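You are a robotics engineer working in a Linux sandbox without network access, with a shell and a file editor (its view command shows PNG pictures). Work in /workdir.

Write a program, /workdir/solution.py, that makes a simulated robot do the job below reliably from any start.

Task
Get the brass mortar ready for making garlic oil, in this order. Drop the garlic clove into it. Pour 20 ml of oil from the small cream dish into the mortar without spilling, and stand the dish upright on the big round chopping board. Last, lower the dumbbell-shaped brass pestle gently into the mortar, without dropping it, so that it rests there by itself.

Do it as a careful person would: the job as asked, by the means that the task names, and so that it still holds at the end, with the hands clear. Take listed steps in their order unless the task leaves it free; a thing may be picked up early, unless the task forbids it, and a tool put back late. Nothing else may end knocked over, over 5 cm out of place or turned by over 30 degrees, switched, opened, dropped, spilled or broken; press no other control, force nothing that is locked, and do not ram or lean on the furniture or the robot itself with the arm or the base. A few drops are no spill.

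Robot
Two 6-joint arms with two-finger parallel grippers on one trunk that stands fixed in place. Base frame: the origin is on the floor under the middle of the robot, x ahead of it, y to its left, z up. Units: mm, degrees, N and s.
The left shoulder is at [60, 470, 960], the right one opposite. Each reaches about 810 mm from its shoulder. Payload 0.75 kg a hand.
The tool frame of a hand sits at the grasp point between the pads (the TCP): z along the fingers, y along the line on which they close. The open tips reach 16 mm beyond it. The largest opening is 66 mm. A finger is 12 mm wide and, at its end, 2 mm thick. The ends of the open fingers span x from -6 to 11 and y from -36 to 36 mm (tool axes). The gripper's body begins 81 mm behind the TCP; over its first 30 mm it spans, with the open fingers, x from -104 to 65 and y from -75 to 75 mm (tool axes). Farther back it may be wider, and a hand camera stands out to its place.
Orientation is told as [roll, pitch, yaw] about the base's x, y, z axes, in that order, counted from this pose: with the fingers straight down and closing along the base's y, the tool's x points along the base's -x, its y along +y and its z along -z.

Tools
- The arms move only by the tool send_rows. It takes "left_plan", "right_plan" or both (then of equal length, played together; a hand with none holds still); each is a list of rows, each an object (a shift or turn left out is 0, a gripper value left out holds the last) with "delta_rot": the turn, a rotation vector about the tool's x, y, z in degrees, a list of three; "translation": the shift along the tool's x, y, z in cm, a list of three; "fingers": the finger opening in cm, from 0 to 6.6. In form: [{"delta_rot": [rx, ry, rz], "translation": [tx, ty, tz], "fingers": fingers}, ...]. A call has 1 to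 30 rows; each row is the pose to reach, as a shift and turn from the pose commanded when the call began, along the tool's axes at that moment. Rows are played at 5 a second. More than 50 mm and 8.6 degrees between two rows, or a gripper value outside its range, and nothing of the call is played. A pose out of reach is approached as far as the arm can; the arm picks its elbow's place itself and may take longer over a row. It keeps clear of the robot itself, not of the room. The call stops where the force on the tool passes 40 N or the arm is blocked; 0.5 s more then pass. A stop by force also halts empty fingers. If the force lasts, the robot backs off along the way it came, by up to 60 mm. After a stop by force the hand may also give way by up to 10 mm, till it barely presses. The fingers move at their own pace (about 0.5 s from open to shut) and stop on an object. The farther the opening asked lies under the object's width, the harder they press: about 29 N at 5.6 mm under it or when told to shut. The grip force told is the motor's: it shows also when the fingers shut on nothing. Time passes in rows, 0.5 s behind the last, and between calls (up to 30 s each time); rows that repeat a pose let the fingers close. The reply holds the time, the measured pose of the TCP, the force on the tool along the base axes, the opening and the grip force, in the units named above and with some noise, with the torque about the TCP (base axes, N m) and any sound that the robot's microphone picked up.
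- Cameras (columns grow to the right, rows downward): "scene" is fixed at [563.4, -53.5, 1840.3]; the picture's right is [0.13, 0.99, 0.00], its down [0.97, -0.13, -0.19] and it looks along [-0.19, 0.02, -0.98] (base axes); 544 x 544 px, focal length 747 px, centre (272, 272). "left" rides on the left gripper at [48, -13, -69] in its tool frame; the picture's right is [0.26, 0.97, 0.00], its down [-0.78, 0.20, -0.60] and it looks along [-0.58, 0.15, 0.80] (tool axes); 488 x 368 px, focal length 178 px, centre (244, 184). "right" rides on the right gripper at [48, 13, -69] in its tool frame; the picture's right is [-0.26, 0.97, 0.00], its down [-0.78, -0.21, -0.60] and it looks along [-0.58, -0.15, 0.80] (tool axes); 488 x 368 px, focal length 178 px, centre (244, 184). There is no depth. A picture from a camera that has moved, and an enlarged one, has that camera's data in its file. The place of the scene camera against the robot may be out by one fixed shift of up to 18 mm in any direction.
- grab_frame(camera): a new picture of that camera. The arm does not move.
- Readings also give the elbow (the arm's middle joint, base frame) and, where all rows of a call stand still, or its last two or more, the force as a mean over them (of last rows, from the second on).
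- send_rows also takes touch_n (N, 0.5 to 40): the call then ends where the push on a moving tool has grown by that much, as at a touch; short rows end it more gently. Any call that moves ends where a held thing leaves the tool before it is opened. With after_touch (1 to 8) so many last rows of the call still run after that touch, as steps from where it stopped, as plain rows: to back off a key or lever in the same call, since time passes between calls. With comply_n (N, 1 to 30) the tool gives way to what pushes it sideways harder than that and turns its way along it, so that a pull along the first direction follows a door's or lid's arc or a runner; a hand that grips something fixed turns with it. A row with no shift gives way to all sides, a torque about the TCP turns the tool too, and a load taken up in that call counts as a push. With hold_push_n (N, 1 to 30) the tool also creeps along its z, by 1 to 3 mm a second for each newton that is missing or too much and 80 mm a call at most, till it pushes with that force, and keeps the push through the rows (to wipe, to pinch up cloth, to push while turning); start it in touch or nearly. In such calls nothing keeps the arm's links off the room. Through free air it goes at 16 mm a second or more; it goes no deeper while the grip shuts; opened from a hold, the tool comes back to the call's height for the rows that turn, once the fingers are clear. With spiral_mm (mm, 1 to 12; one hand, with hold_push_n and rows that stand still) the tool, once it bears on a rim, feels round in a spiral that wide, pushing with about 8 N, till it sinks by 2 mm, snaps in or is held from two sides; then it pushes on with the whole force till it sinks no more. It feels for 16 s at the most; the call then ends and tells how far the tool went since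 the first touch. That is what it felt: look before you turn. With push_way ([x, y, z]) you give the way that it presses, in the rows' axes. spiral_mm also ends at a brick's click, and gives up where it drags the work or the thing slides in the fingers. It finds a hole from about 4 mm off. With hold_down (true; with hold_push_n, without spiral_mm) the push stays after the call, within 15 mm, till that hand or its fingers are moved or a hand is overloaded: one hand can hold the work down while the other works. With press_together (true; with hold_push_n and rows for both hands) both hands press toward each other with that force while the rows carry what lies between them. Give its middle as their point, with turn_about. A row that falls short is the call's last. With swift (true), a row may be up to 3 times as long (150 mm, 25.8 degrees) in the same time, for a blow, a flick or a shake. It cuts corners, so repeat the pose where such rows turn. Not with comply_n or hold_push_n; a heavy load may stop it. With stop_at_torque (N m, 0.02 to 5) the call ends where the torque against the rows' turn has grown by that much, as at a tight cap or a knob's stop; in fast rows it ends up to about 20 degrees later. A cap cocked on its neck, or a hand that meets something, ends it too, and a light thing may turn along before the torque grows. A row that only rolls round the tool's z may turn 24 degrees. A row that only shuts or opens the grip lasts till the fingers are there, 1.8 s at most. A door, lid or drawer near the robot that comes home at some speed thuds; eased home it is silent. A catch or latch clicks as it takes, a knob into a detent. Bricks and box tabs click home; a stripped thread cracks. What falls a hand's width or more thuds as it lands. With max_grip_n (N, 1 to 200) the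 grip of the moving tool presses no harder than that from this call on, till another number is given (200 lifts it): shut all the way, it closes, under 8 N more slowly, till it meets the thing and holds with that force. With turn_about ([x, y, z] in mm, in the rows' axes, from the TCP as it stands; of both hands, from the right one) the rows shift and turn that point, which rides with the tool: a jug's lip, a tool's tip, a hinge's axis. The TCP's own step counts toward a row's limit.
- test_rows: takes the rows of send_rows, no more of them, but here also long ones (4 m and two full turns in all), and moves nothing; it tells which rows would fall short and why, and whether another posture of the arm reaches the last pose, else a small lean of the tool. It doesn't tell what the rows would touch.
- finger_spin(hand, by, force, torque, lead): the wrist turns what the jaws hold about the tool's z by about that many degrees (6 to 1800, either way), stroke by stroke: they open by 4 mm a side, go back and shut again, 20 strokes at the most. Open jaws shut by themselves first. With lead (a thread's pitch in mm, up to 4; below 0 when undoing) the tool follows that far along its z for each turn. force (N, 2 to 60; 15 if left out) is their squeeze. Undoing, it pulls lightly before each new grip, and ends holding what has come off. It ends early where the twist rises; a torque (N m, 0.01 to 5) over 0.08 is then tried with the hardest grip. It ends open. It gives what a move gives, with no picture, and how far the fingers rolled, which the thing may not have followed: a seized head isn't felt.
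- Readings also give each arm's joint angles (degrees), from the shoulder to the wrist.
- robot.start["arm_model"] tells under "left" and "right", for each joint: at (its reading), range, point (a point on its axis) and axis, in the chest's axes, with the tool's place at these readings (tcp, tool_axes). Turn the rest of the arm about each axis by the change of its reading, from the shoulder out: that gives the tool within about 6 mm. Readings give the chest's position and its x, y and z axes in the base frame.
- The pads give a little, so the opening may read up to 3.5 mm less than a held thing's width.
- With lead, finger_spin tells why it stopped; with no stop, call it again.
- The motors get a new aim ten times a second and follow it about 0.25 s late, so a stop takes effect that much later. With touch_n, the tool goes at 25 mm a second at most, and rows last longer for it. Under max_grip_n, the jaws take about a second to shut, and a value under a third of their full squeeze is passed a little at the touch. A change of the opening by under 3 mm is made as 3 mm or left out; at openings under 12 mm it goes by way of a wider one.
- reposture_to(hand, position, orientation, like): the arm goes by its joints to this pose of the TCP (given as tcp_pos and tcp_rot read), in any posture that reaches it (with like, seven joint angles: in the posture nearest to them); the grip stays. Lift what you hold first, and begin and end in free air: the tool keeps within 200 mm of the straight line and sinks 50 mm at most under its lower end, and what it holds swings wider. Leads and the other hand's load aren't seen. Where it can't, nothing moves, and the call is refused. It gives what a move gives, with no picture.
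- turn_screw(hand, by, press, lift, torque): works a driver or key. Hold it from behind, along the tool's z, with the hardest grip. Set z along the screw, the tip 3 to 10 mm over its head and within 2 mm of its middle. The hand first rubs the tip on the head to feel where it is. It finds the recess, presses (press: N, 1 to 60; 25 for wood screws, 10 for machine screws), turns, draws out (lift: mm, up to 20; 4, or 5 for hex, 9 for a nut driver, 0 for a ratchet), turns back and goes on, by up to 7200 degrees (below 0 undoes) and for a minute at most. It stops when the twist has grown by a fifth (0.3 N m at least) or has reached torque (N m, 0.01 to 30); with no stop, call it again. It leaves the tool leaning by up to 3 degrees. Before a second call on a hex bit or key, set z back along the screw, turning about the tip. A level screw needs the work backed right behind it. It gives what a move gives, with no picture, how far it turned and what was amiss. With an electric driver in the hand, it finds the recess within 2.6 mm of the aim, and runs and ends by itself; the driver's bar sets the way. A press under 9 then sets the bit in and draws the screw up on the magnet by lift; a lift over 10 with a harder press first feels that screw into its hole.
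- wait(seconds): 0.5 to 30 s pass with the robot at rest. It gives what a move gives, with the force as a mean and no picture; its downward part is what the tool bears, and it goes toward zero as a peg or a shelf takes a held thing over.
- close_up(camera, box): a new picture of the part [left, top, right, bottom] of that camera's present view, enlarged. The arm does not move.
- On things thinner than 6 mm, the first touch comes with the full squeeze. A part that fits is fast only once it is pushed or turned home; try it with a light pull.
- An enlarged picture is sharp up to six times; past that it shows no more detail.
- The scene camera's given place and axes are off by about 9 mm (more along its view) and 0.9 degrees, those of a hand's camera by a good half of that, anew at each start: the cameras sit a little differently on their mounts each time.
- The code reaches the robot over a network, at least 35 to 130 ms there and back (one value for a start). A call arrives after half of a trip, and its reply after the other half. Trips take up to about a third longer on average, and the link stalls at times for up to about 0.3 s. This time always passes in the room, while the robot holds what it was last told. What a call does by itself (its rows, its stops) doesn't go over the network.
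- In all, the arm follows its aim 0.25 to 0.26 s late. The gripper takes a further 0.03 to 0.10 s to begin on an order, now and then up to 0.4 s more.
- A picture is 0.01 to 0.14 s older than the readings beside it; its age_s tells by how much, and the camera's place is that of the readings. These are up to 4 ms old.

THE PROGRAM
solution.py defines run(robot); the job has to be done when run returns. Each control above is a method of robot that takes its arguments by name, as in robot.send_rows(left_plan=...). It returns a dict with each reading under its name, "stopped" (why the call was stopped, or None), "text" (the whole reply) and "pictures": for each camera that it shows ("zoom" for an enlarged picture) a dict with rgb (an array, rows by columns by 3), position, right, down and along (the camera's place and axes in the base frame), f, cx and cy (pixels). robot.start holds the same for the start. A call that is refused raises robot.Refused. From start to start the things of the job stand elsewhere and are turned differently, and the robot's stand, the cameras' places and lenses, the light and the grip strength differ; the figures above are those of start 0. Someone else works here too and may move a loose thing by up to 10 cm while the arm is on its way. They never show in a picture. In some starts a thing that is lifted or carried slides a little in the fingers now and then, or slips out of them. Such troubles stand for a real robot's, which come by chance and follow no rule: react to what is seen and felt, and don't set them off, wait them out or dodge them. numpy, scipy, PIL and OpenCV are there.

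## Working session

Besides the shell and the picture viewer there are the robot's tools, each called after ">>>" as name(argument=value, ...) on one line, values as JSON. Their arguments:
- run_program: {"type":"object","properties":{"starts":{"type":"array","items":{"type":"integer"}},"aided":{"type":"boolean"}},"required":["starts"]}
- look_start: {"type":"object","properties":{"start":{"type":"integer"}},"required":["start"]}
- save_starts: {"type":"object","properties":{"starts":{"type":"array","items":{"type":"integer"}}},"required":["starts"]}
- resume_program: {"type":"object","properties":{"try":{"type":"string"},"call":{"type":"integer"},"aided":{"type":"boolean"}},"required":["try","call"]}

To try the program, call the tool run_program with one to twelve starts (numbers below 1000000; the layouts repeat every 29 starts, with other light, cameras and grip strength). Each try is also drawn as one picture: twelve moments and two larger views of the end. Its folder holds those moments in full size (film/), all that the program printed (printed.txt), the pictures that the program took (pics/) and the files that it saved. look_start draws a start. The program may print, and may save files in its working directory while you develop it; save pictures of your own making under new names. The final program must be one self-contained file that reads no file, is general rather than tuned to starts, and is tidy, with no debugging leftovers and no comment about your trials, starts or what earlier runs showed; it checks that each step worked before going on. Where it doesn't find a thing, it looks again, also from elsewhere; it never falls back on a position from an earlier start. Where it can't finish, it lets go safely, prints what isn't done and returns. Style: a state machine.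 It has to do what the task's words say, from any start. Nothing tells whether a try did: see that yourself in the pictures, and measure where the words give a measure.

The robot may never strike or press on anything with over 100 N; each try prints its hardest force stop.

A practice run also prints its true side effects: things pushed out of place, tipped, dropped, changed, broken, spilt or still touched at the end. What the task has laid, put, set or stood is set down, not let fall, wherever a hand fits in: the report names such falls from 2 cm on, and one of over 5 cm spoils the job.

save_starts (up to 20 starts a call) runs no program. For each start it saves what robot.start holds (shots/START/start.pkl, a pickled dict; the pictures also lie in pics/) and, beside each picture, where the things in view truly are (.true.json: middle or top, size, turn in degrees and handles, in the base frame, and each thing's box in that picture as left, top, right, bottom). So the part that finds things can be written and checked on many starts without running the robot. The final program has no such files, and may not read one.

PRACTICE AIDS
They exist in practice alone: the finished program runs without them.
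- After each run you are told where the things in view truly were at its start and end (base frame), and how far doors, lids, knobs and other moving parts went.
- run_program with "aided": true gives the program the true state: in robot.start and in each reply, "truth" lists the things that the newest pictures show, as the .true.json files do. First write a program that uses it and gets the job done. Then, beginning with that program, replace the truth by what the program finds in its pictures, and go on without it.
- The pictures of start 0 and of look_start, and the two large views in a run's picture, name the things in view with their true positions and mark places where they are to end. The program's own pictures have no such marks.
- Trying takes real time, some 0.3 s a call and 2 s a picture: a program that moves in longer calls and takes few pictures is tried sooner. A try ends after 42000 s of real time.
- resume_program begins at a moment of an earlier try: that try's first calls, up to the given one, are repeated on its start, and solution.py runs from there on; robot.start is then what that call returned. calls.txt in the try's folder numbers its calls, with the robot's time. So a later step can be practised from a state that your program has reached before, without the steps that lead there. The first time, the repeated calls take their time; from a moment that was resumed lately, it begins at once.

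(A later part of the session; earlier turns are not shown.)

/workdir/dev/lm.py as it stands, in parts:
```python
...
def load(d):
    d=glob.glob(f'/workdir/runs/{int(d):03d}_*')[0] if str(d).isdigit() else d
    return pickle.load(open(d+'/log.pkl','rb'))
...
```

```bash
cd /workdir; cat src/c_job.py; cat dev/trace.py
```

```text
# -------------------------------------------------------------------------------- workplace

USUAL_WORKTOP = Pose([550, 0, 850])
MOVED_AT_MOST = 140.0
LOOKOUTS = ((50, 380, 170), (22, 340, 170), (58, 480, 150))
COMFORTABLE = 12.0


def around(model, pose, margin=1.3):
    """Points that frame a thing for an enlarged picture."""
    middle = model.hull.mean(0)
    return pose.outer(middle + (model.hull - middle) * margin)


class Workplace:
    """Knows where the things are, looks for them, and takes the hands round them."""

    def __init__(self, robot):
        self.left, self.right = Arm(robot, "left"), Arm(robot, "right")
        self.scene = Camera(robot, "scene")
        self.places = {}

    def ground(self, model, points):
        """The height of a thing that rests at these points; NaN where the mortar is in the way."""
        board = self.places[BOARD].p
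        heights = board[2] - model.foot + BOARD.top * (flat_distance(points, board) < BOARD.radius)
        if model is MORTAR or MORTAR not in self.places:
            return heights
        return np.where(flat_distance(points, self.places[MORTAR].p) > MORTAR.radius, heights, math.nan)

    def spot(self, camera, model, guess, reach):
        """Seeks a thing in a camera's whole picture and makes sure of it in an enlarged one."""
        rough = [guess]
        if reach > 15:
            ground = None if model is BOARD else partial(self.ground, model)
            rough = [pose for merit, pose in matches(camera.view(), model, guess, reach, ground)[:3]
                     if merit > model.enough / 3]
        fits = (find(camera.view(around(model, pose)), model, [pose], 12) for pose in rough)
        return next(filter(None, fits), None)

    def remember(self, camera, model, pose):
        if camera is self.scene and model is not BOARD:
            pose = Pose([*pose.p[:2], self.ground(model, pose.p)], pose.upright().R)
        elif camera is not self.scene and model is not CLOVE:
            pose = camera.level(pose)
        self.places[model] = pose.upright()
        return self.places[model]

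    def search(self, model, arm, cameras=None):
        """Seeks a thing all over the worktop, from one lookout of the arm after another."""
        guess = self.places.get(BOARD, USUAL_WORKTOP)
        for lookout in (None, *LOOKOUTS):
            if lookout:
                self.travel(arm, arm.post(*lookout))
            for camera in cameras or (self.scene, arm):
                pose = self.spot(camera, model, guess, 500)
                if pose:
                    return self.remember(camera, model, pose)
        raise Setback(f"the {model.name} is nowhere to be seen")

    def place(self, model, arm):
        return self.places.get(model) or self.search(model, arm)

    def sight(self, arm, model, reach=12):
        """Fits a thing anew by a hand's camera; it is a setback if it is not about where it was."""
        before = self.places[model]
        pose = self.spot(arm, model, before, reach) or self.spot(arm, model, before, MOVED_AT_MOST)
        if not pose:
            del self.places[model]
            raise Setback(f"the {model.name} is not to be seen where it was")
        if flat_distance(self.remember(arm, model, pose).p, before.p) > reach + 8:
            raise Setback(f"the {model.name} has been moved")
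        return self.places[model]

    def clearance(self, arm, pose, spared):
        """The gap between a hand at this pose, with its load, and the things not spared."""
        points = pose.outer(np.vstack([HAND_BODY, grid([3], [-33, 0, 33], [16, -30])]))
        if arm.held:
            points = np.vstack([points, (pose @ arm.in_hand).outer(arm.held.hull)])
        return min((np.maximum(flat_distance(points, place.p) - model.radius,
                               points[:, 2] - place.p[2] - model.top).min()
                    for model, place in self.places.items() if model not in spared), default=math.inf)

    def comfort(self, arm, *poses, spared=()):
        """How far the worst of the poses is from both the arm's limits and the things."""
        return min(min(COMFORTABLE, arm.ease(pose), self.clearance(arm, pose, spared) / 2) for pose in poses)

    def travel(self, arm, goal, tolerance=None, **options):
        """Goes to the goal by the simplest comfortable one of some ways round the things."""
        start = arm.pose
        back = -heading(arm.bearing((start.p + goal.p) / 2))
        top = max(start.p[2], goal.p[2])
        ways = [[goal]]
        for away, up, shares in itertools.product((0, 50, 100), (0, 45, 90), ((0.5,), (0, 0.6), (0.4, 1), (0, 1))):
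            stops = [start.toward(goal, share).shifted(back * away) for share in shares]
            ways.append([Pose([*stop.p[:2], top + up], stop.R) for stop in stops] + [goal])

        def cost(way):
            total = 0.0
            for a, b in zip([start] + way, way):
                length = np.linalg.norm(b.p - a.p) + 20
                for share in (np.arange(7) + 0.5) / 7:
                    total += length * (1 + (COMFORTABLE - self.comfort(arm, a.toward(b, share))) ** 2 / 15)
            return total

        for pose in min(ways, key=cost)[:-1]:
            arm.go(pose, **options)
        arm.go(goal, tolerance, **options)

    def park(self, arm):
        self.travel(arm, arm.post(27, 270, 170))

    def reach_for(self, arm, model, grips, standoff, stages):
        """Brings the open fingers round a thing by the first comfortable grip, looking on the way."""
        def start_of(grip):
            goal = grip(self.places[model])
            return goal @ Pose([0, 0, -stages[0][0]]), goal.shifted(UP * standoff[1] - goal.axis * standoff[0])

        grip = max(grips, key=lambda grip: self.comfort(arm, grip(self.places[model]), *start_of(grip),
                                                        spared=(model, BOARD)))
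        self.travel(arm, start_of(grip)[1], fingers=FULL_OPENING)
        arm.calibrate()
        self.sight(arm, model, 30)
        for back, opening in stages:
            arm.go(grip(self.places[model]) @ Pose([0, 0, -back]), 2.5 + back / 12, speed=70, fingers=opening)
            self.sight(arm, model)
        if np.linalg.norm(grip(self.places[model]).p - arm.pose.p) > 3.5:
            arm.go(grip(self.places[model]), 2.5, speed=40)
            self.sight(arm, model)
        return self.places.pop(model)


# -------------------------------------------------------------------------------------- job

DOSE = 20.0
GAUGE_SCALE = 0.95
DISH_LEAN = 29.5


def clove_grip(azimuth, lean, clove):
    """Fingers on both flanks of the clove, their tips just off the surface it lies on."""
    axes = leaning(azimuth + wrapped(azimuth_of(clove.R[:, 0]) - azimuth, 180), lean)
    return Pose(clove.p - axes @ (FINGER_MIDDLE + [0, 0, 11]), axes)


def dish_grip(azimuth, dish):
    """A pinch on the near wall, slanted a little so that the camera looks into the dish."""
    axes = leaning(azimuth, DISH_LEAN, 90) @ turn([0, 12, 0])
    return Pose(dish.p - heading(azimuth) * 45 - axes @ (FINGER_MIDDLE + [0, 0, 1.5]), axes)


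def pestle_grip(azimuth, lean, pestle):
    """Fingers round the shaft, above its centre of weight and under the knob."""
    axes = leaning(azimuth, lean)
    return Pose(pestle.p + UP * 112 - axes @ (FINGER_MIDDLE + [0, 0, 3]), axes)


def tilt_that_leaves(volume):
    tilts = np.arange(60.0, 0, -1)
    left = [Oil.brimming(turn([tilt, 0, 0]) @ UP).volume for tilt in tilts]
    return float(np.interp(volume, left, tilts))


def nearest_first(reach, step):
    return sorted(steps(reach, step), key=abs)


class State(Enum):
    SURVEY = "find the things"
    PICK_CLOVE = "pick up the clove"
    DROP_CLOVE = "drop the clove into the mortar"
    CHECK_CLOVE = "see the clove in the mortar"
    PICK_DISH = "pick up the dish"
    POUR = "pour the oil into the mortar"
    SET_DISH = "stand the dish on the board"
    CHECK_DISH = "see the dish on the board"
    PICK_PESTLE = "pick up the pestle"
    SET_PESTLE = "lower the pestle into the mortar"
    CHECK_PESTLE = "see the pestle rest in the mortar"
    DONE = ""


class Job(Workplace):
    """Each state has a method of its name, which gives the next state or raises a Setback."""

    def __init__(self, robot):
        super().__init__(robot)
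        self.clove_inside = None
        self.oil_wanted, self.oil_left, self.tilt_bias = None, None, 0.0

    def survey(self):
        for model in (BOARD, MORTAR, DISH, PESTLE):
            self.place(model, self.right)
        arm, board = self.left, self.places[BOARD]
        azimuth = arm.bearing(board.p)
        self.travel(arm, Pose(board.p - heading(azimuth) * 130 + UP * 180, leaning(azimuth, 12)),
                    fingers=FULL_OPENING)
        arm.calibrate()
        shift = self.sight(arm, BOARD, 60).p - board.p
        self.scene.shift += shift
        for model in (MORTAR, DISH, PESTLE):
            self.places[model] = self.places[model].shifted(shift)
        return State.PICK_CLOVE

    # -- the clove

    def pick_clove(self):
        arm = self.left
        clove = self.places.get(CLOVE) or self.search(CLOVE, arm, (arm, self.scene))
        along = azimuth_of(clove.R[:, 0])
        ends = sorted((along, along + 180), key=lambda end: abs(wrapped(end - arm.bearing(clove.p))))
        grips = [partial(clove_grip, end, lean) for end in ends for lean in (25, 15, 5, -5, -15, -25)]
        arm.grasp(CLOVE, self.reach_for(arm, CLOVE, grips, (75, 0), [(30, 50), (0, 50)]), 7)
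        arm.go(arm.pose.shifted(UP * 60), 12, speed=80)
        self.feel_clove()
        return State.DROP_CLOVE

    def feel_clove(self):
        if not 9 < self.left.opening < 36:
            self.left.held = None
            raise Setback("the clove is not in the fingers")

    def drop_clove(self):
        arm = self.left
        azimuth = arm.bearing(self.place(MORTAR, arm).p)

        def over(lean, beyond, height):
            point = self.places[MORTAR].p + heading(azimuth) * beyond + UP * (MORTAR.top + height)
            return Pose(point - leaning(azimuth, lean) @ arm.in_hand.p, leaning(azimuth, lean))

        stages = (-55, 65), (-10, 35), (15, 6)
        lean = max(range(33, 58, 3), key=lambda lean: self.comfort(
            arm, *[over(lean, *stage) for stage in stages], spared=(MORTAR,)))
        self.travel(arm, over(lean, *stages[0]), 12)
        self.feel_clove()
        self.sight(arm, MORTAR, 30)
        arm.go(over(lean, *stages[1]), 6, speed=80)
        self.sight(arm, MORTAR)
        arm.go(over(lean, *stages[2]), 4, speed=60)
        arm.release(34)
        arm.go(arm.pose.shifted(UP * 60 - heading(azimuth) * 30), speed=100)
        return State.CHECK_CLOVE

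    def look_inside(self, camera):
        """Notes where the clove lies in the mortar; tells whether it was seen there."""
        view = camera.view(around(MORTAR, self.places[MORTAR], 1.2))
        mortar = find(view, MORTAR, [self.places[MORTAR]], 15)
        clove = mortar and find(view, CLOVE_ON_BRASS, [mortar @ Pose(UP * (MORTAR_FLOOR - CLOVE.foot))], 33)
        if clove:
            self.clove_inside = clove.shifted(-mortar.p)
        return bool(clove)

    def check_clove(self):
        arm = self.left
        mortar = self.place(MORTAR, arm)
        azimuth = arm.bearing(mortar.p)
        views = [Pose(mortar.p - heading(azimuth) * 25 + UP * 140, leaning(azimuth, lean, -90)) @ Pose([-15, 0, 0])
                 for lean in (35, 42, 49)]
        self.travel(arm, max(views, key=partial(self.comfort, arm)), fingers=FULL_OPENING)
        seen = self.look_inside(arm)
        self.park(arm)
        if seen or self.look_inside(self.scene):
            return State.PICK_DISH
        raise Setback("the clove is not in the mortar")

    # -- the oil

    def pick_dish(self):
        arm = self.right
        bearing = arm.bearing(self.place(DISH, arm).p)
        grips = [partial(dish_grip, bearing + turned) for turned in np.arange(-25, 50, 5)]
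        dish = self.reach_for(arm, DISH, grips, (80, 40), [(45, FULL_OPENING), (20, 26), (0, 26)])
        arm.grasp(DISH, dish, FULL_GRIP)
        self.feel_dish()
        arm.go(arm.carrying(arm.load.upright().shifted(UP * 35)), speed=40, turn_speed=10)
        self.feel_dish()
        return State.POUR

    def feel_dish(self):
        """Looks how the dish lies in the fingers; gives the picture if it shows that clearly."""
        arm = self.right
        if arm.opening < 0.8:
            arm.held = None
            raise Setback("the dish is not in the fingers")
        view = arm.view(around(DISH, arm.load, 1.15), with_load=True)
        dish = find(view, HELD_DISH, [arm.load.turned(turn(arm.pose.axis * twist), arm.pose.p)
                                      for twist in (0, -11, 11)], 6)
        if dish:
            arm.in_hand = arm.pose.inverse() @ dish
        return dish and view

    def measure_oil(self):
        """The volume in the held dish once two looks agree on it; sets the hand level by it too."""
        arm, volumes = self.right, []
        for _ in range(7):
            arm.wait(1.2)
            view = self.feel_dish()
            oil = view and gauge(view, arm.load)
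            if oil:
                arm.level(Pose(R=aligning(UP, arm.load.R @ oil.up)))
                volumes.append(oil.volume)
                if len(volumes) > 1 and abs(volumes[-1] - volumes[-2]) < 0.7:
                    return np.mean(volumes[-2:])
        raise Setback("the level of the oil is not clear")

    def pouring_pose(self, azimuth, side, tilt):
        """The hand's pose with the dish tilted to one side, its lip over the mortar's middle."""
        dish = (Pose(R=leaning(0, DISH_LEAN, 90)) @ self.right.in_hand).upright()
        toward = heading(azimuth + side)
        dish = Pose(-toward * LIP_RADIUS, turn(UP * (azimuth - azimuth_of(dish.p))) @ dish.R)
        dish = dish.turned(turn(np.cross(UP, toward) * tilt), np.zeros(3))
        lift = MORTAR.top + 14 - dish.outer(DISH.hull)[:, 2].min()
        return self.right.carrying(dish.shifted(self.places[MORTAR].p + toward * 4 + UP * lift))

    def tip(self, way, tilt):
        """Tilts the dish till no more runs out and rights it again; gives the tilt reached."""
        arm = self.right
        arm.glide(self.pouring_pose(*way, tilt - 12).shifted(UP * 10), speed=40, turn_speed=12)
        self.feel_dish()
        arm.glide(self.pouring_pose(*way, tilt - 2), speed=30, turn_speed=6)
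        for _ in range(5):
            if angle_between(arm.load.axis, UP) > tilt - 0.25:
                break
            arm.glide(self.pouring_pose(*way, tilt), speed=20, turn_speed=3)
        arm.wait(2)
        reached = angle_between(arm.load.axis, UP)
        arm.glide(self.pouring_pose(*way, 0).shifted(UP * 40), speed=40, turn_speed=12)
        return reached

    def pour(self):
        arm = self.right
        bearing = arm.bearing(self.place(MORTAR, arm).p)
        way = max(((bearing + turned, side) for side in (90, 75, 60) for turned in nearest_first(40, 5)),
                  key=lambda way: self.comfort(arm, self.pouring_pose(*way, 0).shifted(UP * 30),
                                               self.pouring_pose(*way, 33), spared=(MORTAR,)))
        self.travel(arm, self.pouring_pose(*way, 0).shifted(UP * 40), speed=70, turn_speed=15)
        self.feel_dish()
        self.sight(arm, MORTAR, 30)
        reached = None
        for _ in range(9):
            arm.go(self.pouring_pose(*way, 0).shifted(UP * 40), 12, speed=40, turn_speed=10)
            self.sight(arm, MORTAR)
            before, self.oil_left = self.oil_left, self.measure_oil()
            if before is None:
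                self.oil_wanted = self.oil_left - DOSE / GAUGE_SCALE
            elif reached and self.oil_left < before - 1.5:
                self.tilt_bias = reached - tilt_that_leaves(self.oil_left)
            elif reached:
                self.tilt_bias += 1.0
            excess = self.oil_left - self.oil_wanted
            say('POURED',DOSE-excess*GAUGE_SCALE,'tilt',reached,'bias',self.tilt_bias)
            if excess < 1:
                return State.SET_DISH
            reached = self.tip(way, tilt_that_leaves(self.oil_wanted + 0.3 * excess * (excess > 4)) + self.tilt_bias)
        raise Setback("too little oil has run out")

    def set_dish(self):
        arm = self.right
        board, mortar = self.places[BOARD], self.place(MORTAR, arm)
        dish = arm.load.upright()
        carried = azimuth_of(dish.p - arm.pose.p)
        spots = board.p + grid(steps(120, 12), steps(120, 12), [0])
        spots[:, 2] = mortar.p[2] - DISH.foot
        spots = spots[(flat_distance(spots, board.p) < BOARD.radius - DISH.radius - 6)
                      & (flat_distance(spots, mortar.p) > MORTAR.radius + DISH.radius + 15)]
        goals = [Pose(spot, turn(UP * (arm.bearing(spot) + turned - carried)) @ dish.R)
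                 for spot in sorted(spots, key=partial(flat_distance, board.p)) for turned in nearest_first(20, 10)]
        goal = max(goals, key=lambda pose: self.comfort(arm, arm.carrying(pose.shifted(UP * 20)), spared=(BOARD,)))
        say('set',goal.p-mortar.p,self.comfort(arm, arm.carrying(goal.shifted(UP * 20)), spared=(BOARD,)))
        self.travel(arm, arm.carrying(goal.shifted(UP * 45)), speed=70, turn_speed=15)
        self.feel_dish()
        arm.go(arm.carrying(goal.shifted(UP * 18)), 5, speed=40, turn_speed=15)
        self.feel_dish()
        arm.touch_down()
        self.feel_dish()
        self.places[DISH] = arm.load.upright()
        say('dish rests',arm.load.p-goal.p,angle_between(arm.load.axis,UP))
        arm.release(32)
        arm.go(arm.pose @ Pose([0, 0, -50]), speed=50)
        return State.CHECK_DISH

    def check_dish(self):
        dish = self.spot(self.right, DISH_ON_PALE, self.places[DISH], 12) or self.places[DISH]
        self.spot(self.right, DISH, self.places[DISH], 12)
        if flat_distance(dish.p, self.places[BOARD].p) > BOARD.radius - 35:
            raise Setback("the dish is not on the board")
        gauge(self.right.view(around(DISH, dish, 1.1)), dish)
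        return State.PICK_PESTLE

    # -- the pestle

    def pick_pestle(self):
        arm = self.right
        pestle, mortar = self.place(PESTLE, arm), self.place(MORTAR, arm)
        leans = sorted(range(47, 69, 3), key=lambda lean: -self.comfort(
            arm, *[pestle_grip(arm.bearing(mortar.p), lean, mortar.shifted(UP * height))
                   for height in (MORTAR_FLOOR, MORTAR.top + 25)], spared=tuple(self.places)))
        grips = [partial(pestle_grip, arm.bearing(pestle.p) + turned, lean)
                 for lean in leans[:2] for turned in nearest_first(20, 10)]
        pestle = self.reach_for(arm, PESTLE, grips, (110, 0), [(50, FULL_OPENING), (0, FULL_OPENING)])
        arm.grasp(PESTLE, pestle, 7, FULL_GRIP)
        arm.go(arm.pose.shifted(UP * 30), speed=50)
        self.feel_pestle()
        return State.SET_PESTLE

    def feel_pestle(self):
        """Looks how the pestle hangs in the fingers."""
        arm = self.right
        if arm.opening < 12:
            arm.held = None
            raise Setback("the pestle is not in the fingers")
        pestle = find(arm.view(with_load=True), PESTLE, [arm.load], 9)
        if pestle:
            arm.in_hand = arm.pose.inverse() @ pestle

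    def pestle_spot(self):
        """The place on the mortar's floor nearest to its middle that keeps clear of the clove."""
        clove = self.clove_inside.outer(grid([-7, 0, 7], [0], [0]))
        return max(rings((0, 0), (5, 0), (9, 0), (13, 0)), key=lambda spot: min(flat_distance(clove, spot).min(), 37))

    def set_pestle(self):
        arm = self.right
        azimuth = arm.bearing(self.place(MORTAR, arm).p)
        self.look_inside(self.scene)
        spot = self.pestle_spot()
        axes = turn(UP * (azimuth - azimuth_of(arm.pose.axis))) @ arm.load.upright().R

        def over(back, height):
            return arm.carrying(Pose(self.places[MORTAR].p + spot - heading(azimuth) * back + UP * height, axes))

        self.travel(arm, over(110, MORTAR.top + 25), speed=90, turn_speed=20)
        self.feel_pestle()
        self.sight(arm, MORTAR, 30)
        arm.go(over(0, MORTAR.top + 20), 5, speed=70)
        self.feel_pestle()
        arm.go(over(0, MORTAR_FLOOR + 25), 4, speed=50)
        arm.touch_down()
        self.feel_pestle()
        say('pestle foot',arm.load.p-self.places[MORTAR].p,'spot',spot,'clove',self.clove_inside.p,'tilt',angle_between(arm.load.axis,UP))
        self.places[PESTLE] = arm.load
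        arm.release(FULL_OPENING)
        arm.go(arm.pose.shifted(UP * 30 - heading(azimuth) * 130), speed=60)
        return State.CHECK_PESTLE

    def check_pestle(self):
        arm = self.right
        self.spot(arm, PESTLE, self.places[PESTLE], 12)
        self.park(arm)
        self.spot(self.scene, DISH, self.places[DISH], 12); self.spot(self.scene, DISH_ON_PALE, self.places[DISH], 12); self.spot(self.scene, PESTLE, self.places[PESTLE], 12)
        self.scene.view(around(MORTAR, self.places[MORTAR], 2.2))
        return State.DONE


def run(robot):
    job, state = Job(robot), State.SURVEY
    while state is not State.DONE:
        say('==',state.name.lower())
        state = getattr(job, state.name.lower())()


# ---- development harness (not part of the final program)
import pickle as _pickle, time as _time, traceback as _tb
LOG=[]; NOTES=[]; VERBOSE=True
def say(*a):
    NOTES.append(' '.join(str(np.round(x,2).tolist()) if isinstance(x,(np.ndarray,float,np.floating)) else str(x) for x in a))
class _Rec:
    def __init__(s,r): s._r=r; s.start=r.start; s.Refused=r.Refused; LOG.append(('start',{},r.start)); s.t=0; s.truth={t['name']:t for t in r.start.get('truth',[])}
    def __getattr__(s,n):
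        def f(**k):
            o=getattr(s._r,n)(**k); LOG.append((n,k,o)); s.t=o.get('time',s.t)
            s.truth.update({t['name']:t for t in o.get('truth') or []})
            if n=='send_rows':
                h='left' if 'left_plan' in k else 'right'; last=k[h+'_plan'][-1]
                say(f'   #{len(LOG)-1} {h[0]} n{len(k[h+"_plan"])} d',np.round(np.array(last.get('translation',[0,0,0]))*10,1),'->',o[h+'_tcp_pos'],o[h+'_tcp_rot'],'F',o[h+'_contact_force'],'op',o[h+'_opening'],o[h+'_gripper_force'],'q',[round(q) for i,q in enumerate(o[h+'_joint angles']) if i!=2],o['stopped'] or '','t',o['time'])
            return o
        return f
MATCHES=[]
_matches=matches
def matches(view,model,guess,reach,*a):
    t=_time.process_time(); r=_matches(view,model,guess,reach,*a); m,p=r[0] if r else (0.,None)
    key=f' ? #{len(LOG)-1} {model.name}'
    if NOTES[-1].startswith(key) and MATCHES[-1]['name']==model.name and m<=MATCHES[-1]['merit']: return r
    if NOTES[-1].startswith(key): NOTES.pop(); MATCHES.pop()
    say(f' ? #{len(LOG)-1}',model.name,'reach',reach,'merit',[round(float(x[0]),2) for x in r],*(() if p is None else (p.p.round(1),'moved',(p.p-guess.p).round(1),'tilt',angle_between(p.axis,UP))),'cpu',_time.process_time()-t)
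    MATCHES.append(dict(i=len(LOG)-1,name=model.name,eye=view.eye,axes=view.axes,guess=(guess.p,guess.R),reach=reach,merit=m,pose=None if p is None else (p.p,p.R),pts=None if p is None else view.pixels(view.outline(model.shape,p)[0])))
    return r
_gauge=gauge
def gauge(view,dish,*a,**k):
    o=_gauge(view,dish,*a,**k)
    say(f' ~ #{len(LOG)-1} oil',*(('unclear',) if o is None else (o.volume,'dish tilt',angle_between(dish.axis,UP),'oil tilt',angle_between(o.up,UP),'off',angle_between(dish.R@o.up,UP))))
    MATCHES.append(dict(i=len(LOG)-1,name='oil',eye=view.eye,axes=view.axes,pose=(dish.p,dish.R),volume=o and o.volume,pts=None if o is None else view.pixels(dish.outer(o.shore(dish.inner(view.eye))[0]))))
    return o
_cal=Arm.calibrate
def _calibrate(s): _cal(s); say(' cal',s.side,s.camera.shift,float(s.camera_trust))
Arm.calibrate=_calibrate
_run=run
def run(robot):
    r=_Rec(robot); globals()['ROBOT']=r
    try: _run(r)
    except Exception: print(_tb.format_exc()); NOTES.append(_tb.format_exc())
    finally:
        _pickle.dump(LOG,open('log.pkl','wb')); _pickle.dump(MATCHES,open('matches.pkl','wb')); open('notes.txt','w').write('\n'.join(NOTES)+'\n')
```

```bash
cd /workdir; ls runs | tail; cat dev/n.sh; cat dev/ov.py; cat dev/ov2.py; ./dev/n.sh runs/013_start1 set_dish 220
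```

```text
008_start1
009_start0
009_start1
010_start0
010_start1
011_start0
011_start1
012_start1
013_start0
013_start1
#!/bin/bash
# compact notes of a run: n.sh RUNDIR [from-state]
sed -n "/== ${2:-survey}/,\$p" /workdir/runs/$1/notes.txt | sed -E 's/\.0([],])/\1/g; s/, /,/g; s/ cpu [0-9.]+//; s/^ +/ /' | cut -c1-${3:-190}
# usage: ov.py RUN cols scale idx...   pictures of a run with the fitted outlines
import sys,pickle,glob,cv2,numpy as np
from lm import load,pic,sheet
def rundir(d): return glob.glob(f'/workdir/runs/{d}')[0] if '_' in d else glob.glob(f'/workdir/runs/{int(d):03d}_*')[0]
def drawn(L,M,i):
    im=np.array(pic(L,i)['rgb'] if i else L[0][2]['pictures']['scene']['rgb'])
    for m in M:
        if m['i']==i and m['pts'] is not None:
            for u,w in m['pts']:
                if abs(u)<9999 and abs(w)<9999: cv2.circle(im,(int(u),int(w)),1,(255,0,0),-1)
    return im
if __name__=='__main__':
    d=rundir(sys.argv[1]); L=load(d); M=pickle.load(open(d+'/matches.pkl','rb'))
    idx=[int(a) for a in sys.argv[4:]] or [i for i,l in enumerate(L) if l[2].get('pictures')]
    sheet([drawn(L,M,i) for i in idx],idx,int(sys.argv[2]),float(sys.argv[3]))
# usage: ov2.py NAME cols scale rundir...   all enlarged pictures in which NAME was sought
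import sys,pickle
from ov import *
ims=[];lab=[]
for r in sys.argv[4:]:
    d=rundir(r); L=load(d); M=pickle.load(open(d+'/matches.pkl','rb'))
    for i in sorted({m['i'] for m in M if m['name']==sys.argv[1] and L[m['i']][1].get('camera')!='scene'}):
        ims.append(drawn(L,M,i)); lab.append(f"{r[4:]} #{i} {max(m.get('merit',0) for m in M if m['i']==i):.2f}")
sheet(ims,lab,int(sys.argv[2]),float(sys.argv[3]))sed: can't read /workdir/runs/runs/013_start1/notes.txt: No such file or directory
```

```bash
cd /workdir; ./dev/n.sh 013_start1 set_dish 220
```

```text
== set_dish
set [-75.92,106.51,32.7] 6.63
 #102 r n12 d [66.2,-78.7,-36.9] -> [428.1,-83.4,1035.4] [31.6,7.4,-44.4] F [17.2,14.8,3.2] op 2.4 22.7 q [44,14,82,9,52,86]  t 147.0
 #103 r n12 d [104.1,4.4,24.3] -> [360.7,-0.8,1046.6] [32.8,6.9,-47.2] F [-9.6,-17.4,-7.7] op 2.4 22.9 q [58,18,75,-3,54,109]  t 150.1
 #104 r n16 d [-2.1,34,139.4] -> [429.3,79.7,949.4] [31.1,7.2,-47.6] F [-18.9,-26.5,-4.7] op 2.4 23.1 q [56,46,45,-1,57,106]  t 153.9
 ? #105 dish reach 6 merit [0.75] [467.1,104,946.1] moved [-1.8,5.4,1.9] tilt 1.51
 #106 r n10 d [-19.3,-15.3,22.1] -> [441,68.8,923.9] [31.8,5.8,-29] F [-5,-4.5,1.7] op 2.4 22.9 q [52,47,49,12,54,78]  t 156.8
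 ? #107 dish reach 6 merit [0.78] [469,103.8,922.3] moved [-0.3,-0.1,0.5] tilt 0.5
 #108 r n18 d [0,0,0] -> [441.9,68.5,905.8] [31.7,5.8,-28.9] F [0.8,2,5.6] op 2.4 23.0 q [52,48,51,13,52,77]  t 161.3
 #109 r n9 d [0,0,0] -> [442.8,69.5,901.5] [32.4,6,-29] F [7.2,10.9,9.5] op 2.4 23.2 q [52,48,52,13,50,76]  t 163.8
 #110 r n9 d [0,0,0] -> [442.9,69.7,901.4] [32.5,6,-28.9] F [-1.2,-0.4,5.4] op 2.4 23.1 q [52,48,52,13,50,76]  t 166.3
 ? #111 dish reach 6 merit [0.67] [471,105.2,900.4] moved [6.1,-3.6,-1.4] tilt 2.15
dish rests [4.23,3,0.28] 2.15
 #112 r n2 d [0,0,0] -> [442.9,69.6,901.5] [32.5,6.1,-29] F [-7.7,-9.5,-2.1] op 32.4 0.1 q [52,48,52,13,50,76]  t 168.6
 #113 r n8 d [-1.7,0.4,-50] -> [435,42.9,912.5] [29.8,6.4,-28.9] F [17.7,23,-2.2] op 32.4 0.1 q [50,42,59,14,51,75]  t 170.9
== check_dish
 ? #114 dish reach 12 merit [0.56] [466.3,99.2,900.5] moved [-4.7,-5.9,0.1] tilt 2.15
 ? #115 dish reach 12 merit [0.31] [465,99.7,900.5] moved [-6,-5.5,0.1] tilt 1.12
 ~ #116 oil 37.17 dish tilt 2.15 oil tilt 1.96 off 3.23
== pick_pestle
 #117 r n8 d [-82.5,-26.7,-170.6] -> [467.1,-100.6,1041.7] [23.8,-26.4,-12.6] F [15.7,16.5,4.4] op 65.9 0.1 q [45,16,80,-9,51,55]  t 174.0
 #118 r n9 d [-106,-66,33.8] -> [572,-174.5,1053.9] [-0.9,-56.2,19.2] F [-0.7,1.4,3.7] op 65.9 0.0 q [34,16,88,-33,26,39]  t 176.5
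 cal right [-3.77,-0.86,7.72] 0.67
 ? #120 pestle reach 30 merit [0.99] [653.2,-148.1,848.4] moved [-5.1,-3.8,-6.4] tilt 0.94
 ? #121 pestle reach 12 merit [0.97] [651.5,-148.6,851.2] moved [-1.7,-0.5,2.8] tilt 0.97
 #122 r n8 d [24.6,2.7,66] -> [608.9,-161.1,997.9] [-4.7,-55.7,22.3] F [-14.9,-9.6,0.8] op 65.9 0.0 q [34,26,82,-40,22,45]  t 179.5
 ? #123 pestle reach 12 merit [0.97] [647.5,-147.7,850.3] moved [-1.2,-1.1,-0.1] tilt 1.67
 #124 r n6 d [-0.2,1.9,53.8] -> [652.3,-144.4,968] [-3.1,-54,21.5] F [-20.5,-11.9,-1.3] op 65.9 0.1 q [32,37,68,-29,25,33]  t 181.6
 #125 r n1 d [1.3,-1.6,-1.4] -> [653.1,-145.9,968.4] [-3.7,-54,21.7] F [-2.1,-1.7,2.2] op 65.9 0.0 q [32,37,68,-30,25,34]  t 182.5
 ? #126 pestle reach 12 merit [0.91] [648.1,-148.5,854] moved [-3.5,-2.1,2.4] tilt 1.91
 #127 r n2 d [0,0,0] -> [653.2,-147.8,967.1] [-3.9,-53.7,21.2] F [-3.9,-3.3,1.9] op 21.9 6.6 q [32,37,68,-31,26,35]  t 186.9
 #128 r n2 d [0,0,0] -> [653.3,-147.8,967.1] [-3.9,-53.7,21.2] F [-4.5,-2.5,2.8] op 21.3 22.3 q [32,37,68,-31,26,35]  t 188.0
 #129 r n5 d [-24.2,-1.2,-17.7] -> [651.1,-149.3,971.5] [-4.3,-51.3,21.2] F [-9.6,-7.6,-8.8] op 21.3 22.0 q [32,37,66,-27,30,31]  t 189.6
 ? #130 pestle reach 9 merit [0.85] [646,-151.2,858.2] moved [1,2.8,1] tilt 2.73
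== set_pestle
 ? #131 mortar reach 15 merit [0.96] [547.5,-0.4,873.2] moved [4.8,3.9,5.8] tilt 0.65
 ? #131 clove reach 33 merit [0.89] [548.7,-26.6,897.5] moved [1.5,-26,-0.2] tilt 0.48
 #132 r n13 d [-40.7,62.6,-132.2] -> [633.6,-140.9,968.2] [-5,-49.3,24.5] F [-9.2,-5.7,-1.4] op 21.6 22.7 q [33,35,68,-24,30,27] stopped in row 6 (right hand): the force on the tool passed its limit at 40 N (the readings
Traceback (most recent call last):
 File "solution.py",line 1244,in run
 try: _run(r)
 ~~~~^^^
 File "solution.py",line 1203,in run
 state = getattr(job,state.name.lower())()
 File "solution.py",line 1176,in set_pestle
 self.travel(arm,over(110,MORTAR.top + 25),speed=90,turn_speed=20)
 ~~~~~~~~~~~^^^^^^^^^^^^^^^^^^^^^^^^^^^^^^^^^^^^^^^^^^^^^^^^^^^^^^^^^^
 File "solution.py",line 852,in travel
 arm.go(pose,**options)
 ~~~~~~^^^^^^^^^^^^^^^^^
 File "solution.py",line 683,in go
 self.glide(goal,**options)
 ~~~~~~~~~~^^^^^^^^^^^^^^^^^
 File "solution.py",line 677,in glide
 raise Setback(f"the {self.side} arm was stopped: {self.stopped}")
<run_path>.Setback: the right arm was stopped: stopped in row 6 (right hand): the force on the tool passed its limit at 40 N (the readings are from after the stop); the commanded pose is now the measured one
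```

```bash
cd /workdir/dev; python3 -c "
from lm import load
L=load('/workdir/runs/013_start1')
for i in (129,132): print(L[i][2]['text']); print()
"; cat /workdir/runs/013_start1/printed.txt | tail -30; ls /workdir/runs/013_start1 /workdir/runs/013_start1/film; python3 - <<'E'
import json
d=json.load(open('/workdir/shots/1/pics/000_scene.true.json'))
print(json.dumps(d)[:2500])
E
```

```text
time: 189.6
left_tcp_pos: [293.9, 350.9, 1136.2]
left_tcp_rot: [-4.5, -18.4, -25.4]
left_contact_force: [-0.3, -0.7, -0.1]
left_wrist_torque: [-0.01, -0.02, -0.05]
left_opening: 65.9
left_gripper_force: 0.2
left_joint angles: [23.0, -28.5, 0.0, 104.4, 5.2, 86.0, -2.8]
left_elbow: [-24.2, 505.2, 1252.0]
right_tcp_pos: [651.1, -149.3, 971.5]
right_tcp_rot: [-4.3, -51.3, 21.2]
right_contact_force: [-9.6, -7.6, -8.8]
right_wrist_torque: [0.13, -0.34, 0.15]
right_opening: 21.3
right_gripper_force: 22.0
right_joint angles: [32.3, 37.2, 0.0, 65.6, -26.7, 29.7, 30.6]
right_elbow: [254.2, -347.9, 1163.0]
right joints allow a turn about the tool's z of: [140.0, -200.0]
chest position: [0.2, -0.1, 960.0]
chest axes: [[1.0, 0.0, -0.0001], [0.0, 1.0, 0.0], [0.0001, 0.0, 1.0]]

time: 192.0
left_tcp_pos: [293.9, 350.9, 1136.2]
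left_tcp_rot: [-4.5, -18.4, -25.4]
left_contact_force: [-0.3, -0.3, -1.2]
left_wrist_torque: [0.03, 0.05, 0.0]
left_opening: 65.9
left_gripper_force: 0.0
left_joint angles: [23.0, -28.5, 0.0, 104.4, 5.2, 86.0, -2.8]
left_elbow: [-24.2, 505.2, 1252.0]
right_tcp_pos: [633.6, -140.9, 968.2]
right_tcp_rot: [-5.0, -49.3, 24.5]
right_contact_force: [-9.2, -5.7, -1.4]
right_wrist_torque: [-0.05, 0.12, -0.08]
right_opening: 21.6
right_gripper_force: 22.7
right_joint angles: [33.4, 35.4, 0.0, 68.5, -24.1, 29.9, 27.0]
right_elbow: [246.1, -347.9, 1170.0]
right joints allow a turn about the tool's z of: [150.0, -200.0]
chest position: [0.2, -0.1, 960.0]
chest axes: [[1.0, 0.0, -0.0001], [0.0, 1.0, 0.0], [0.0001, 0.0, 1.0]]
stops so far: 1, the hardest at 40 N
stopped in row 6 (right hand): the force on the tool passed its limit at 40 N (the readings are from after the stop); the commanded pose is now the measured one

Traceback (most recent call last):
  File "solution.py", line 1244, in run
    try: _run(r)
         ~~~~^^^
  File "solution.py", line 1203, in run
    state = getattr(job, state.name.lower())()
  File "solution.py", line 1176, in set_pestle
    self.travel(arm, over(110, MORTAR.top + 25), speed=90, turn_speed=20)
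    ~~~~~~~~~~~^^^^^^^^^^^^^^^^^^^^^^^^^^^^^^^^^^^^^^^^^^^^^^^^^^^^^^^^^^
  File "solution.py", line 852, in travel
    arm.go(pose, **options)
    ~~~~~~^^^^^^^^^^^^^^^^^
  File "solution.py", line 683, in go
    self.glide(goal, **options)
    ~~~~~~~~~~^^^^^^^^^^^^^^^^^
  File "solution.py", line 677, in glide
    raise Setback(f"the {self.side} arm was stopped: {self.stopped}")
<run_path>.Setback: the right arm was stopped: stopped in row 6 (right hand): the force on the tool passed its limit at 40 N (the readings are from after the stop); the commanded pose is now the measured one

/workdir/runs/013_start1:
calls.txt
film
film.png
log.pkl
matches.pkl
notes.txt
pics
printed.txt
solution.py

/workdir/runs/013_start1/film:
00_0s.png
01_2s.png
02_13s.png
03_31s.png
04_54s.png
05_66s.png
06_89s.png
07_103s.png
08_126s.png
09_150s.png
10_171s.png
11_192s.png
{"time_s": 0.0, "things": [{"name": "garlic clove", "centre": [483.0, 115.0, 874.0], "size": [32.0, 19.0, 17.0], "yaw": -88.0, "tilt": 17, "foot_top_z": [863.0, 885.0], "box": [151, 267, 174, 280]}, {"name": "brass mortar", "centre": [545.0, -5.0, 905.0], "size": [124.0, 118.0, 77.0], "yaw": -90.0, "tilt": 0, "foot_top_z": [866.0, 943.0], "box": [207, 174, 305, 272]}, {"name": "oil dish", "centre": [606.0, -257.0, 867.0], "size": [94.0, 94.0, 34.0], "yaw": 73.0, "tilt": 0, "foot_top_z": [850.0, 884.0], "box": [412, 175, 481, 240]}, {"name": "chopping board", "centre": [585.0, 85.0, 858.0], "size": [356.0, 356.0, 16.0], "yaw": -90.0, "tilt": 0, "foot_top_z": [850.0, 867.0], "box": [64, 90, 324, 335]}, {"name": "pestle", "centre": [655.0, -150.0, 934.0], "size": [41.0, 41.0, 168.0], "yaw": -90.0, "tilt": 0, "foot_top_z": [850.0, 1018.0], "box": [352, 112, 396, 188]}, {"name": "dish rag", "centre": [479.0, -346.0, 868.0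], "corners": [[519.0, -279.0, 854.0], [410.0, -254.0, 844.0], [414.0, -398.0, 826.0], [520.0, -411.0, 864.0]], "top_z": 900.0, "own_corners": [[519.0, -279.0, 854.0], [484.0, -366.0, 853.0], [414.0, -398.0, 826.0], [410.0, -254.0, 844.0]], "lies_open": 0.32, "box": [433, 261, 544, 374]}]}
```

```bash
cd /workdir; sed -n 125,135p runs/013_start1/calls.txt | cut -c1-200; cat > solution.py <<'E'
import numpy as np
from scipy.spatial.transform import Rotation
FD=np.diag([-1.,1,-1])
def run(robot):
    o=robot.start
    def mv(d,n):
        nonlocal o
        R=Rotation.from_euler('xyz',o['right_tcp_rot'],degrees=True).as_matrix()@FD
        s=np.arange(1,n+1)/n; s=s*s*(3-2*s)
        o=robot.send_rows(right_plan=[{'translation':(np.array(d)@R/10*k).tolist()} for k in s])
        print(d,n,o['right_tcp_pos'],o['right_tcp_rot'],'F',o['right_contact_force'],o['right_wrist_torque'],[round(q,1) for i,q in enumerate(o['right_joint angles']) if i!=2],(o['stopped'] or '')[:30])
    for k in range(6): mv([0,0,15],2)
    b=np.array([-.88,-.47,0])
    for k in range(4): mv((b*15).round(1).tolist(),2)
    mv((-b*60).round(1).tolist(),6)
    mv((b*100).round(1).tolist(),8)
    mv((-b*100).round(1).tolist(),8)
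    mv((b*100+[0,0,100]).round(1).tolist(),12)
E
```

```text
125 182.5 s send_rows
126 182.8 s close_up
127 186.9 s send_rows
128 188.0 s send_rows
129 189.6 s send_rows
130 189.8 s grab_frame
131 190.0 s close_up
132 192.0 s send_rows
```

>>> resume_program(try="013_start1", call=128, aided=true)

```text
start 1: the program ran to its end; ended at 206 s after 14 calls; force stops 2, the hardest at 40 N; side effects: pestle is still touched; picture: runs/014_start1/film.png
truly, at the start (base frame, mm): garlic clove middle [483.0, 115.0, 874.0], turned -88.0 degrees; brass mortar middle [545.0, -5.0, 905.0], turned -90.0 degrees; oil dish middle [606.0, -257.0, 867.0], turned 73.0 degrees; chopping board middle [585.0, 85.0, 858.0], turned -90.0 degrees; pestle middle [655.0, -150.0, 934.0], turned -90.0 degrees; dish rag middle [479.0, -346.0, 868.0], its own corners [[519.0, -279.0, 854.0], [484.0, -366.0, 853.0], [414.0, -398.0, 826.0], [410.0, -254.0, 844.0]], 32% lying open
truly, at the end (base frame, mm): garlic clove middle [548.0, -31.0, 890.0], turned 23.0 degrees; brass mortar middle [545.0, -5.0, 905.0], turned -90.0 degrees; oil dish middle [468.0, 97.0, 883.0], turned 126.0 degrees; chopping board middle [585.0, 85.0, 858.0], turned -90.0 degrees; pestle middle [687.0, -127.0, 934.0], turned -89.0 degrees; carrier bag middle [846.0, 30.0, 1236.0], turned -90.0 degrees; water jug middle [695.0, -422.0, 1015.0], turned -90.0 degrees; dish rag middle [479.0, -346.0, 868.0], its own corners [[519.0, -279.0, 854.0], [484.0, -366.0, 853.0], [414.0, -398.0, 826.0], [410.0, -254.0, 844.0]], 32% lying open; carrier bag middle [856.0, 103.0, 1229.0], turned -77.0 degrees; cabinet drawer middle [549.0, 133.0, 688.0], slid to 0.0 (shut 0.0, open 260.0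)
truly, parts that move: cabinet drawer slides from 0 (shut) to 260 (open) mm: 0 at the start, 0 to 0 on the way, 0 at the end; tall cabinet door turns from 0 (shut) to 88 (open) degrees: 0 at the start, 0 to 0 on the way, 0 at the end
[0, 0, 15] 2 [651.4, -148.6, 967.2] [-3.8, -52.4, 20.9] F [-12.7, -9.5, -5.1] [0.2, -0.32, 0.13] [32.3, 37.2, 67.1, -28.8, 27.3, 33.0] 
[0, 0, 15] 2 [651.5, -149.1, 972.7] [-4.3, -51.4, 21.3] F [-9.5, -7.7, -9.0] [0.21, -0.3, 0.18] [32.3, 37.2, 65.5, -26.6, 29.7, 30.5] 
[0, 0, 15] 2 [651.7, -148.8, 979.2] [-4.5, -50.7, 21.4] F [-7.8, -5.3, -11.2] [0.17, -0.32, 0.16] [32.3, 37.2, 63.9, -24.9, 31.8, 28.5] 
[0, 0, 15] 2 [652.1, -148.6, 988.9] [-4.7, -50.2, 21.6] F [-3.9, -3.7, -12.0] [0.15, -0.32, 0.12] [32.3, 37.2, 61.8, -23.3, 34.2, 26.6] 
[0, 0, 15] 2 [651.5, -148.9, 995.7] [-4.9, -49.5, 21.7] F [1.3, 0.3, -14.5] [0.18, -0.4, 0.13] [32.3, 37.1, 60.2, -22.1, 36.4, 25.1] 
[0, 0, 15] 2 [651.5, -148.8, 1010.6] [-4.8, -49.5, 21.6] F [2.7, 0.2, -14.1] [0.18, -0.33, 0.11] [32.3, 36.7, 58.1, -20.9, 38.7, 23.6] 
[-13.2, -7.0, 0.0] 2 [639.2, -155.6, 1018.8] [-4.8, -50.1, 21.7] F [27.8, 16.6, -1.0] [-0.15, 0.37, -0.14] [32.4, 32.8, 63.6, -22.1, 36.7, 25.0] 
[-13.2, -7.0, 0.0] 2 [627.1, -163.0, 1018.5] [-4.8, -50.2, 21.6] F [25.5, 15.8, -2.3] [-0.18, 0.38, -0.14] [32.4, 29.6, 69.1, -23.4, 34.6, 26.7] 
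[-13.2, -7.0, 0.0] 2 [614.0, -170.8, 1018.4] [-4.8, -50.2, 21.5] F [24.4, 14.8, -2.8] [-0.18, 0.35, -0.17] [32.5, 26.3, 74.5, -24.9, 32.6, 28.5] 
[-13.2, -7.0, 0.0] 2 [601.6, -177.0, 1020.5] [-4.7, -50.4, 21.5] F [22.6, 14.7, -2.5] [-0.17, 0.35, -0.2] [32.7, 23.4, 78.9, -26.3, 31.2, 30.2] 
[52.8, 28.2, -0.0] 6 [646.5, -147.5, 1047.1] [-3.7, -52.6, 21.2] F [-24.7, -15.6, -10.2] [0.16, -0.33, 0.13] [32.5, 33.5, 58.3, -20.6, 38.5, 23.4] 
[-88.0, -47.0, 0.0] 8 [631.3, -158.1, 990.1] [-4.9, -47.5, 21.7] F [-17.8, -12.8, -8.5] [0.19, -0.3, 0.17] [32.5, 33.1, 67.3, -22.5, 35.4, 26.1] stopped in row 5 (right hand):
[88.0, 47.0, -0.0] 8 [694.7, -120.7, 994.8] [-4.8, -47.7, 21.7] F [-16.5, -10.2, -3.4] [0.17, -0.36, 0.07] [32.2, 60.0, 16.5, -14.8, 57.8, 15.2] 
[-88.0, -47.0, 100.0] 12 [688.0, -124.0, 966.6] [-4.9, -44.9, 21.6] F [-31.0, -20.0, -9.3] [0.11, -0.36, 0.04] [32.3, 56.1, 28.2, -15.5, 53.0, 17.1] stopped in row 4 (right hand):
```

```bash
cd /workdir/dev; ls ../runs | tr '\n' ' '; cat > fr.py <<'E'
import sys,glob,numpy as np
from lm import load
from scipy.spatial.transform import Rotation as Ro
def torques(start,o,side):
    m=start['arm_model'][side]; P=np.array(m['point'],float); A=np.array(m['axis'],float); t=np.array(m['tcp'],float)
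    dq=np.array(o[side+'_joint angles'])-m['at']
    for k in range(len(P)):
        R=Ro.from_rotvec(A[k]*dq[k],degrees=True).as_matrix()
        P[k+1:]=(P[k+1:]-P[k])@R.T+P[k]; A[k+1:]=A[k+1:]@R.T; t=(t-P[k])@R.T+P[k]
    F=np.array(o[side+'_contact_force']); T=np.array(o[side+'_wrist_torque'])
    return np.array([A[k]@(np.cross((t-P[k])/1000,F)+T) for k in range(len(P))])
if __name__=='__main__':
  for d in sys.argv[1:]:
    try: L=load(d)
    except Exception as e: continue
    for side in ('left','right'):
        T=[torques(L[0][2],o,side) for n,k,o in L if n=='send_rows' and side+'_plan' in k]
        F=[np.linalg.norm(o[side+'_contact_force']) for n,k,o in L if n=='send_rows' and side+'_plan' in k]
        if len(T)>8:
            T=np.array(T)[:,[0,1,3,4]]; print(d[-10:],side[0],len(T),'hi',np.percentile(T,93,0).round(1),'lo',np.percentile(T,7,0).round(1),'maxF',round(max(F)))
E
python3 fr.py ../runs/0{03,04,05,06,07,08,09,10,13}_*
```

```text
003_start0 004_start1 005_start1 005_start13 005_start3 005_start4 005_start5 005_start7 006_start0 007_start0 007_start1 008_start0 008_start1 009_start0 009_start1 010_start0 010_start1 011_start0 011_start1 012_start1 013_start0 013_start1 014_start1 003_start0 r 9 hi [0.4 1.4 5.  0.1] lo [-0.3 -2.2 -3.3 -0.1] maxF 19
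004_start1 r 11 hi [0.6 2.3 2.3 0.1] lo [-1.1 -2.9 -4.7 -0.1] maxF 24
005_start1 r 10 hi [0.6 2.  5.3 0.1] lo [-0.4 -3.5 -3.6 -0.1] maxF 22
05_start13 r 10 hi [0.7 1.7 4.3 0.1] lo [-0.3 -2.6 -2.7 -0.1] maxF 17
005_start3 r 10 hi [0.6 2.1 5.2 0.1] lo [-0.5 -3.2 -3.8 -0.1] maxF 22
005_start4 r 10 hi [0.5 3.3 5.6 0.1] lo [-0.5 -1.9 -3.4 -0.1] maxF 21
005_start5 r 10 hi [1.2 1.6 4.8 0.2] lo [-0.7 -3.  -3.4 -0.1] maxF 21
005_start7 r 10 hi [0.8 2.1 5.1 0.2] lo [-0.3 -3.  -2.9 -0.1] maxF 21
006_start0 r 19 hi [0.6 2.7 5.8 0.8] lo [-4.2 -2.  -3.  -0.5] maxF 31
009_start0 l 14 hi [0.3 2.9 5.6 0.8] lo [-0.9 -5.2 -9.1 -0.2] maxF 28
009_start1 l 14 hi [0.6 3.4 7.  0.5] lo [-0.8 -2.8 -5.7 -0.3] maxF 32
009_start1 r 46 hi [0.6 4.4 6.6 0.3] lo [-1.6 -2.4 -6.3 -0.2] maxF 33
010_start0 r 17 hi [0.5 3.3 3.3 0.3] lo [-0.2 -1.6 -2.8 -0.5] maxF 14
010_start1 r 18 hi [1.1 1.5 4.8 1. ] lo [-3.6 -2.8 -4.5 -0.2] maxF 32
013_start0 l 16 hi [0.6 4.1 5.  0.3] lo [-0.8 -1.7 -4.4 -0.4] maxF 26
013_start0 r 34 hi [1.2 3.3 5.4 0.3] lo [-0.8 -3.1 -4.2 -0.4] maxF 22
013_start1 l 15 hi [1.3 4.1 6.6 0.4] lo [-0.8 -2.8 -4.3 -0.2] maxF 28
013_start1 r 45 hi [1.3 5.4 7.2 0.3] lo [-0.9 -3.3 -6.1 -0.2] maxF 37
```

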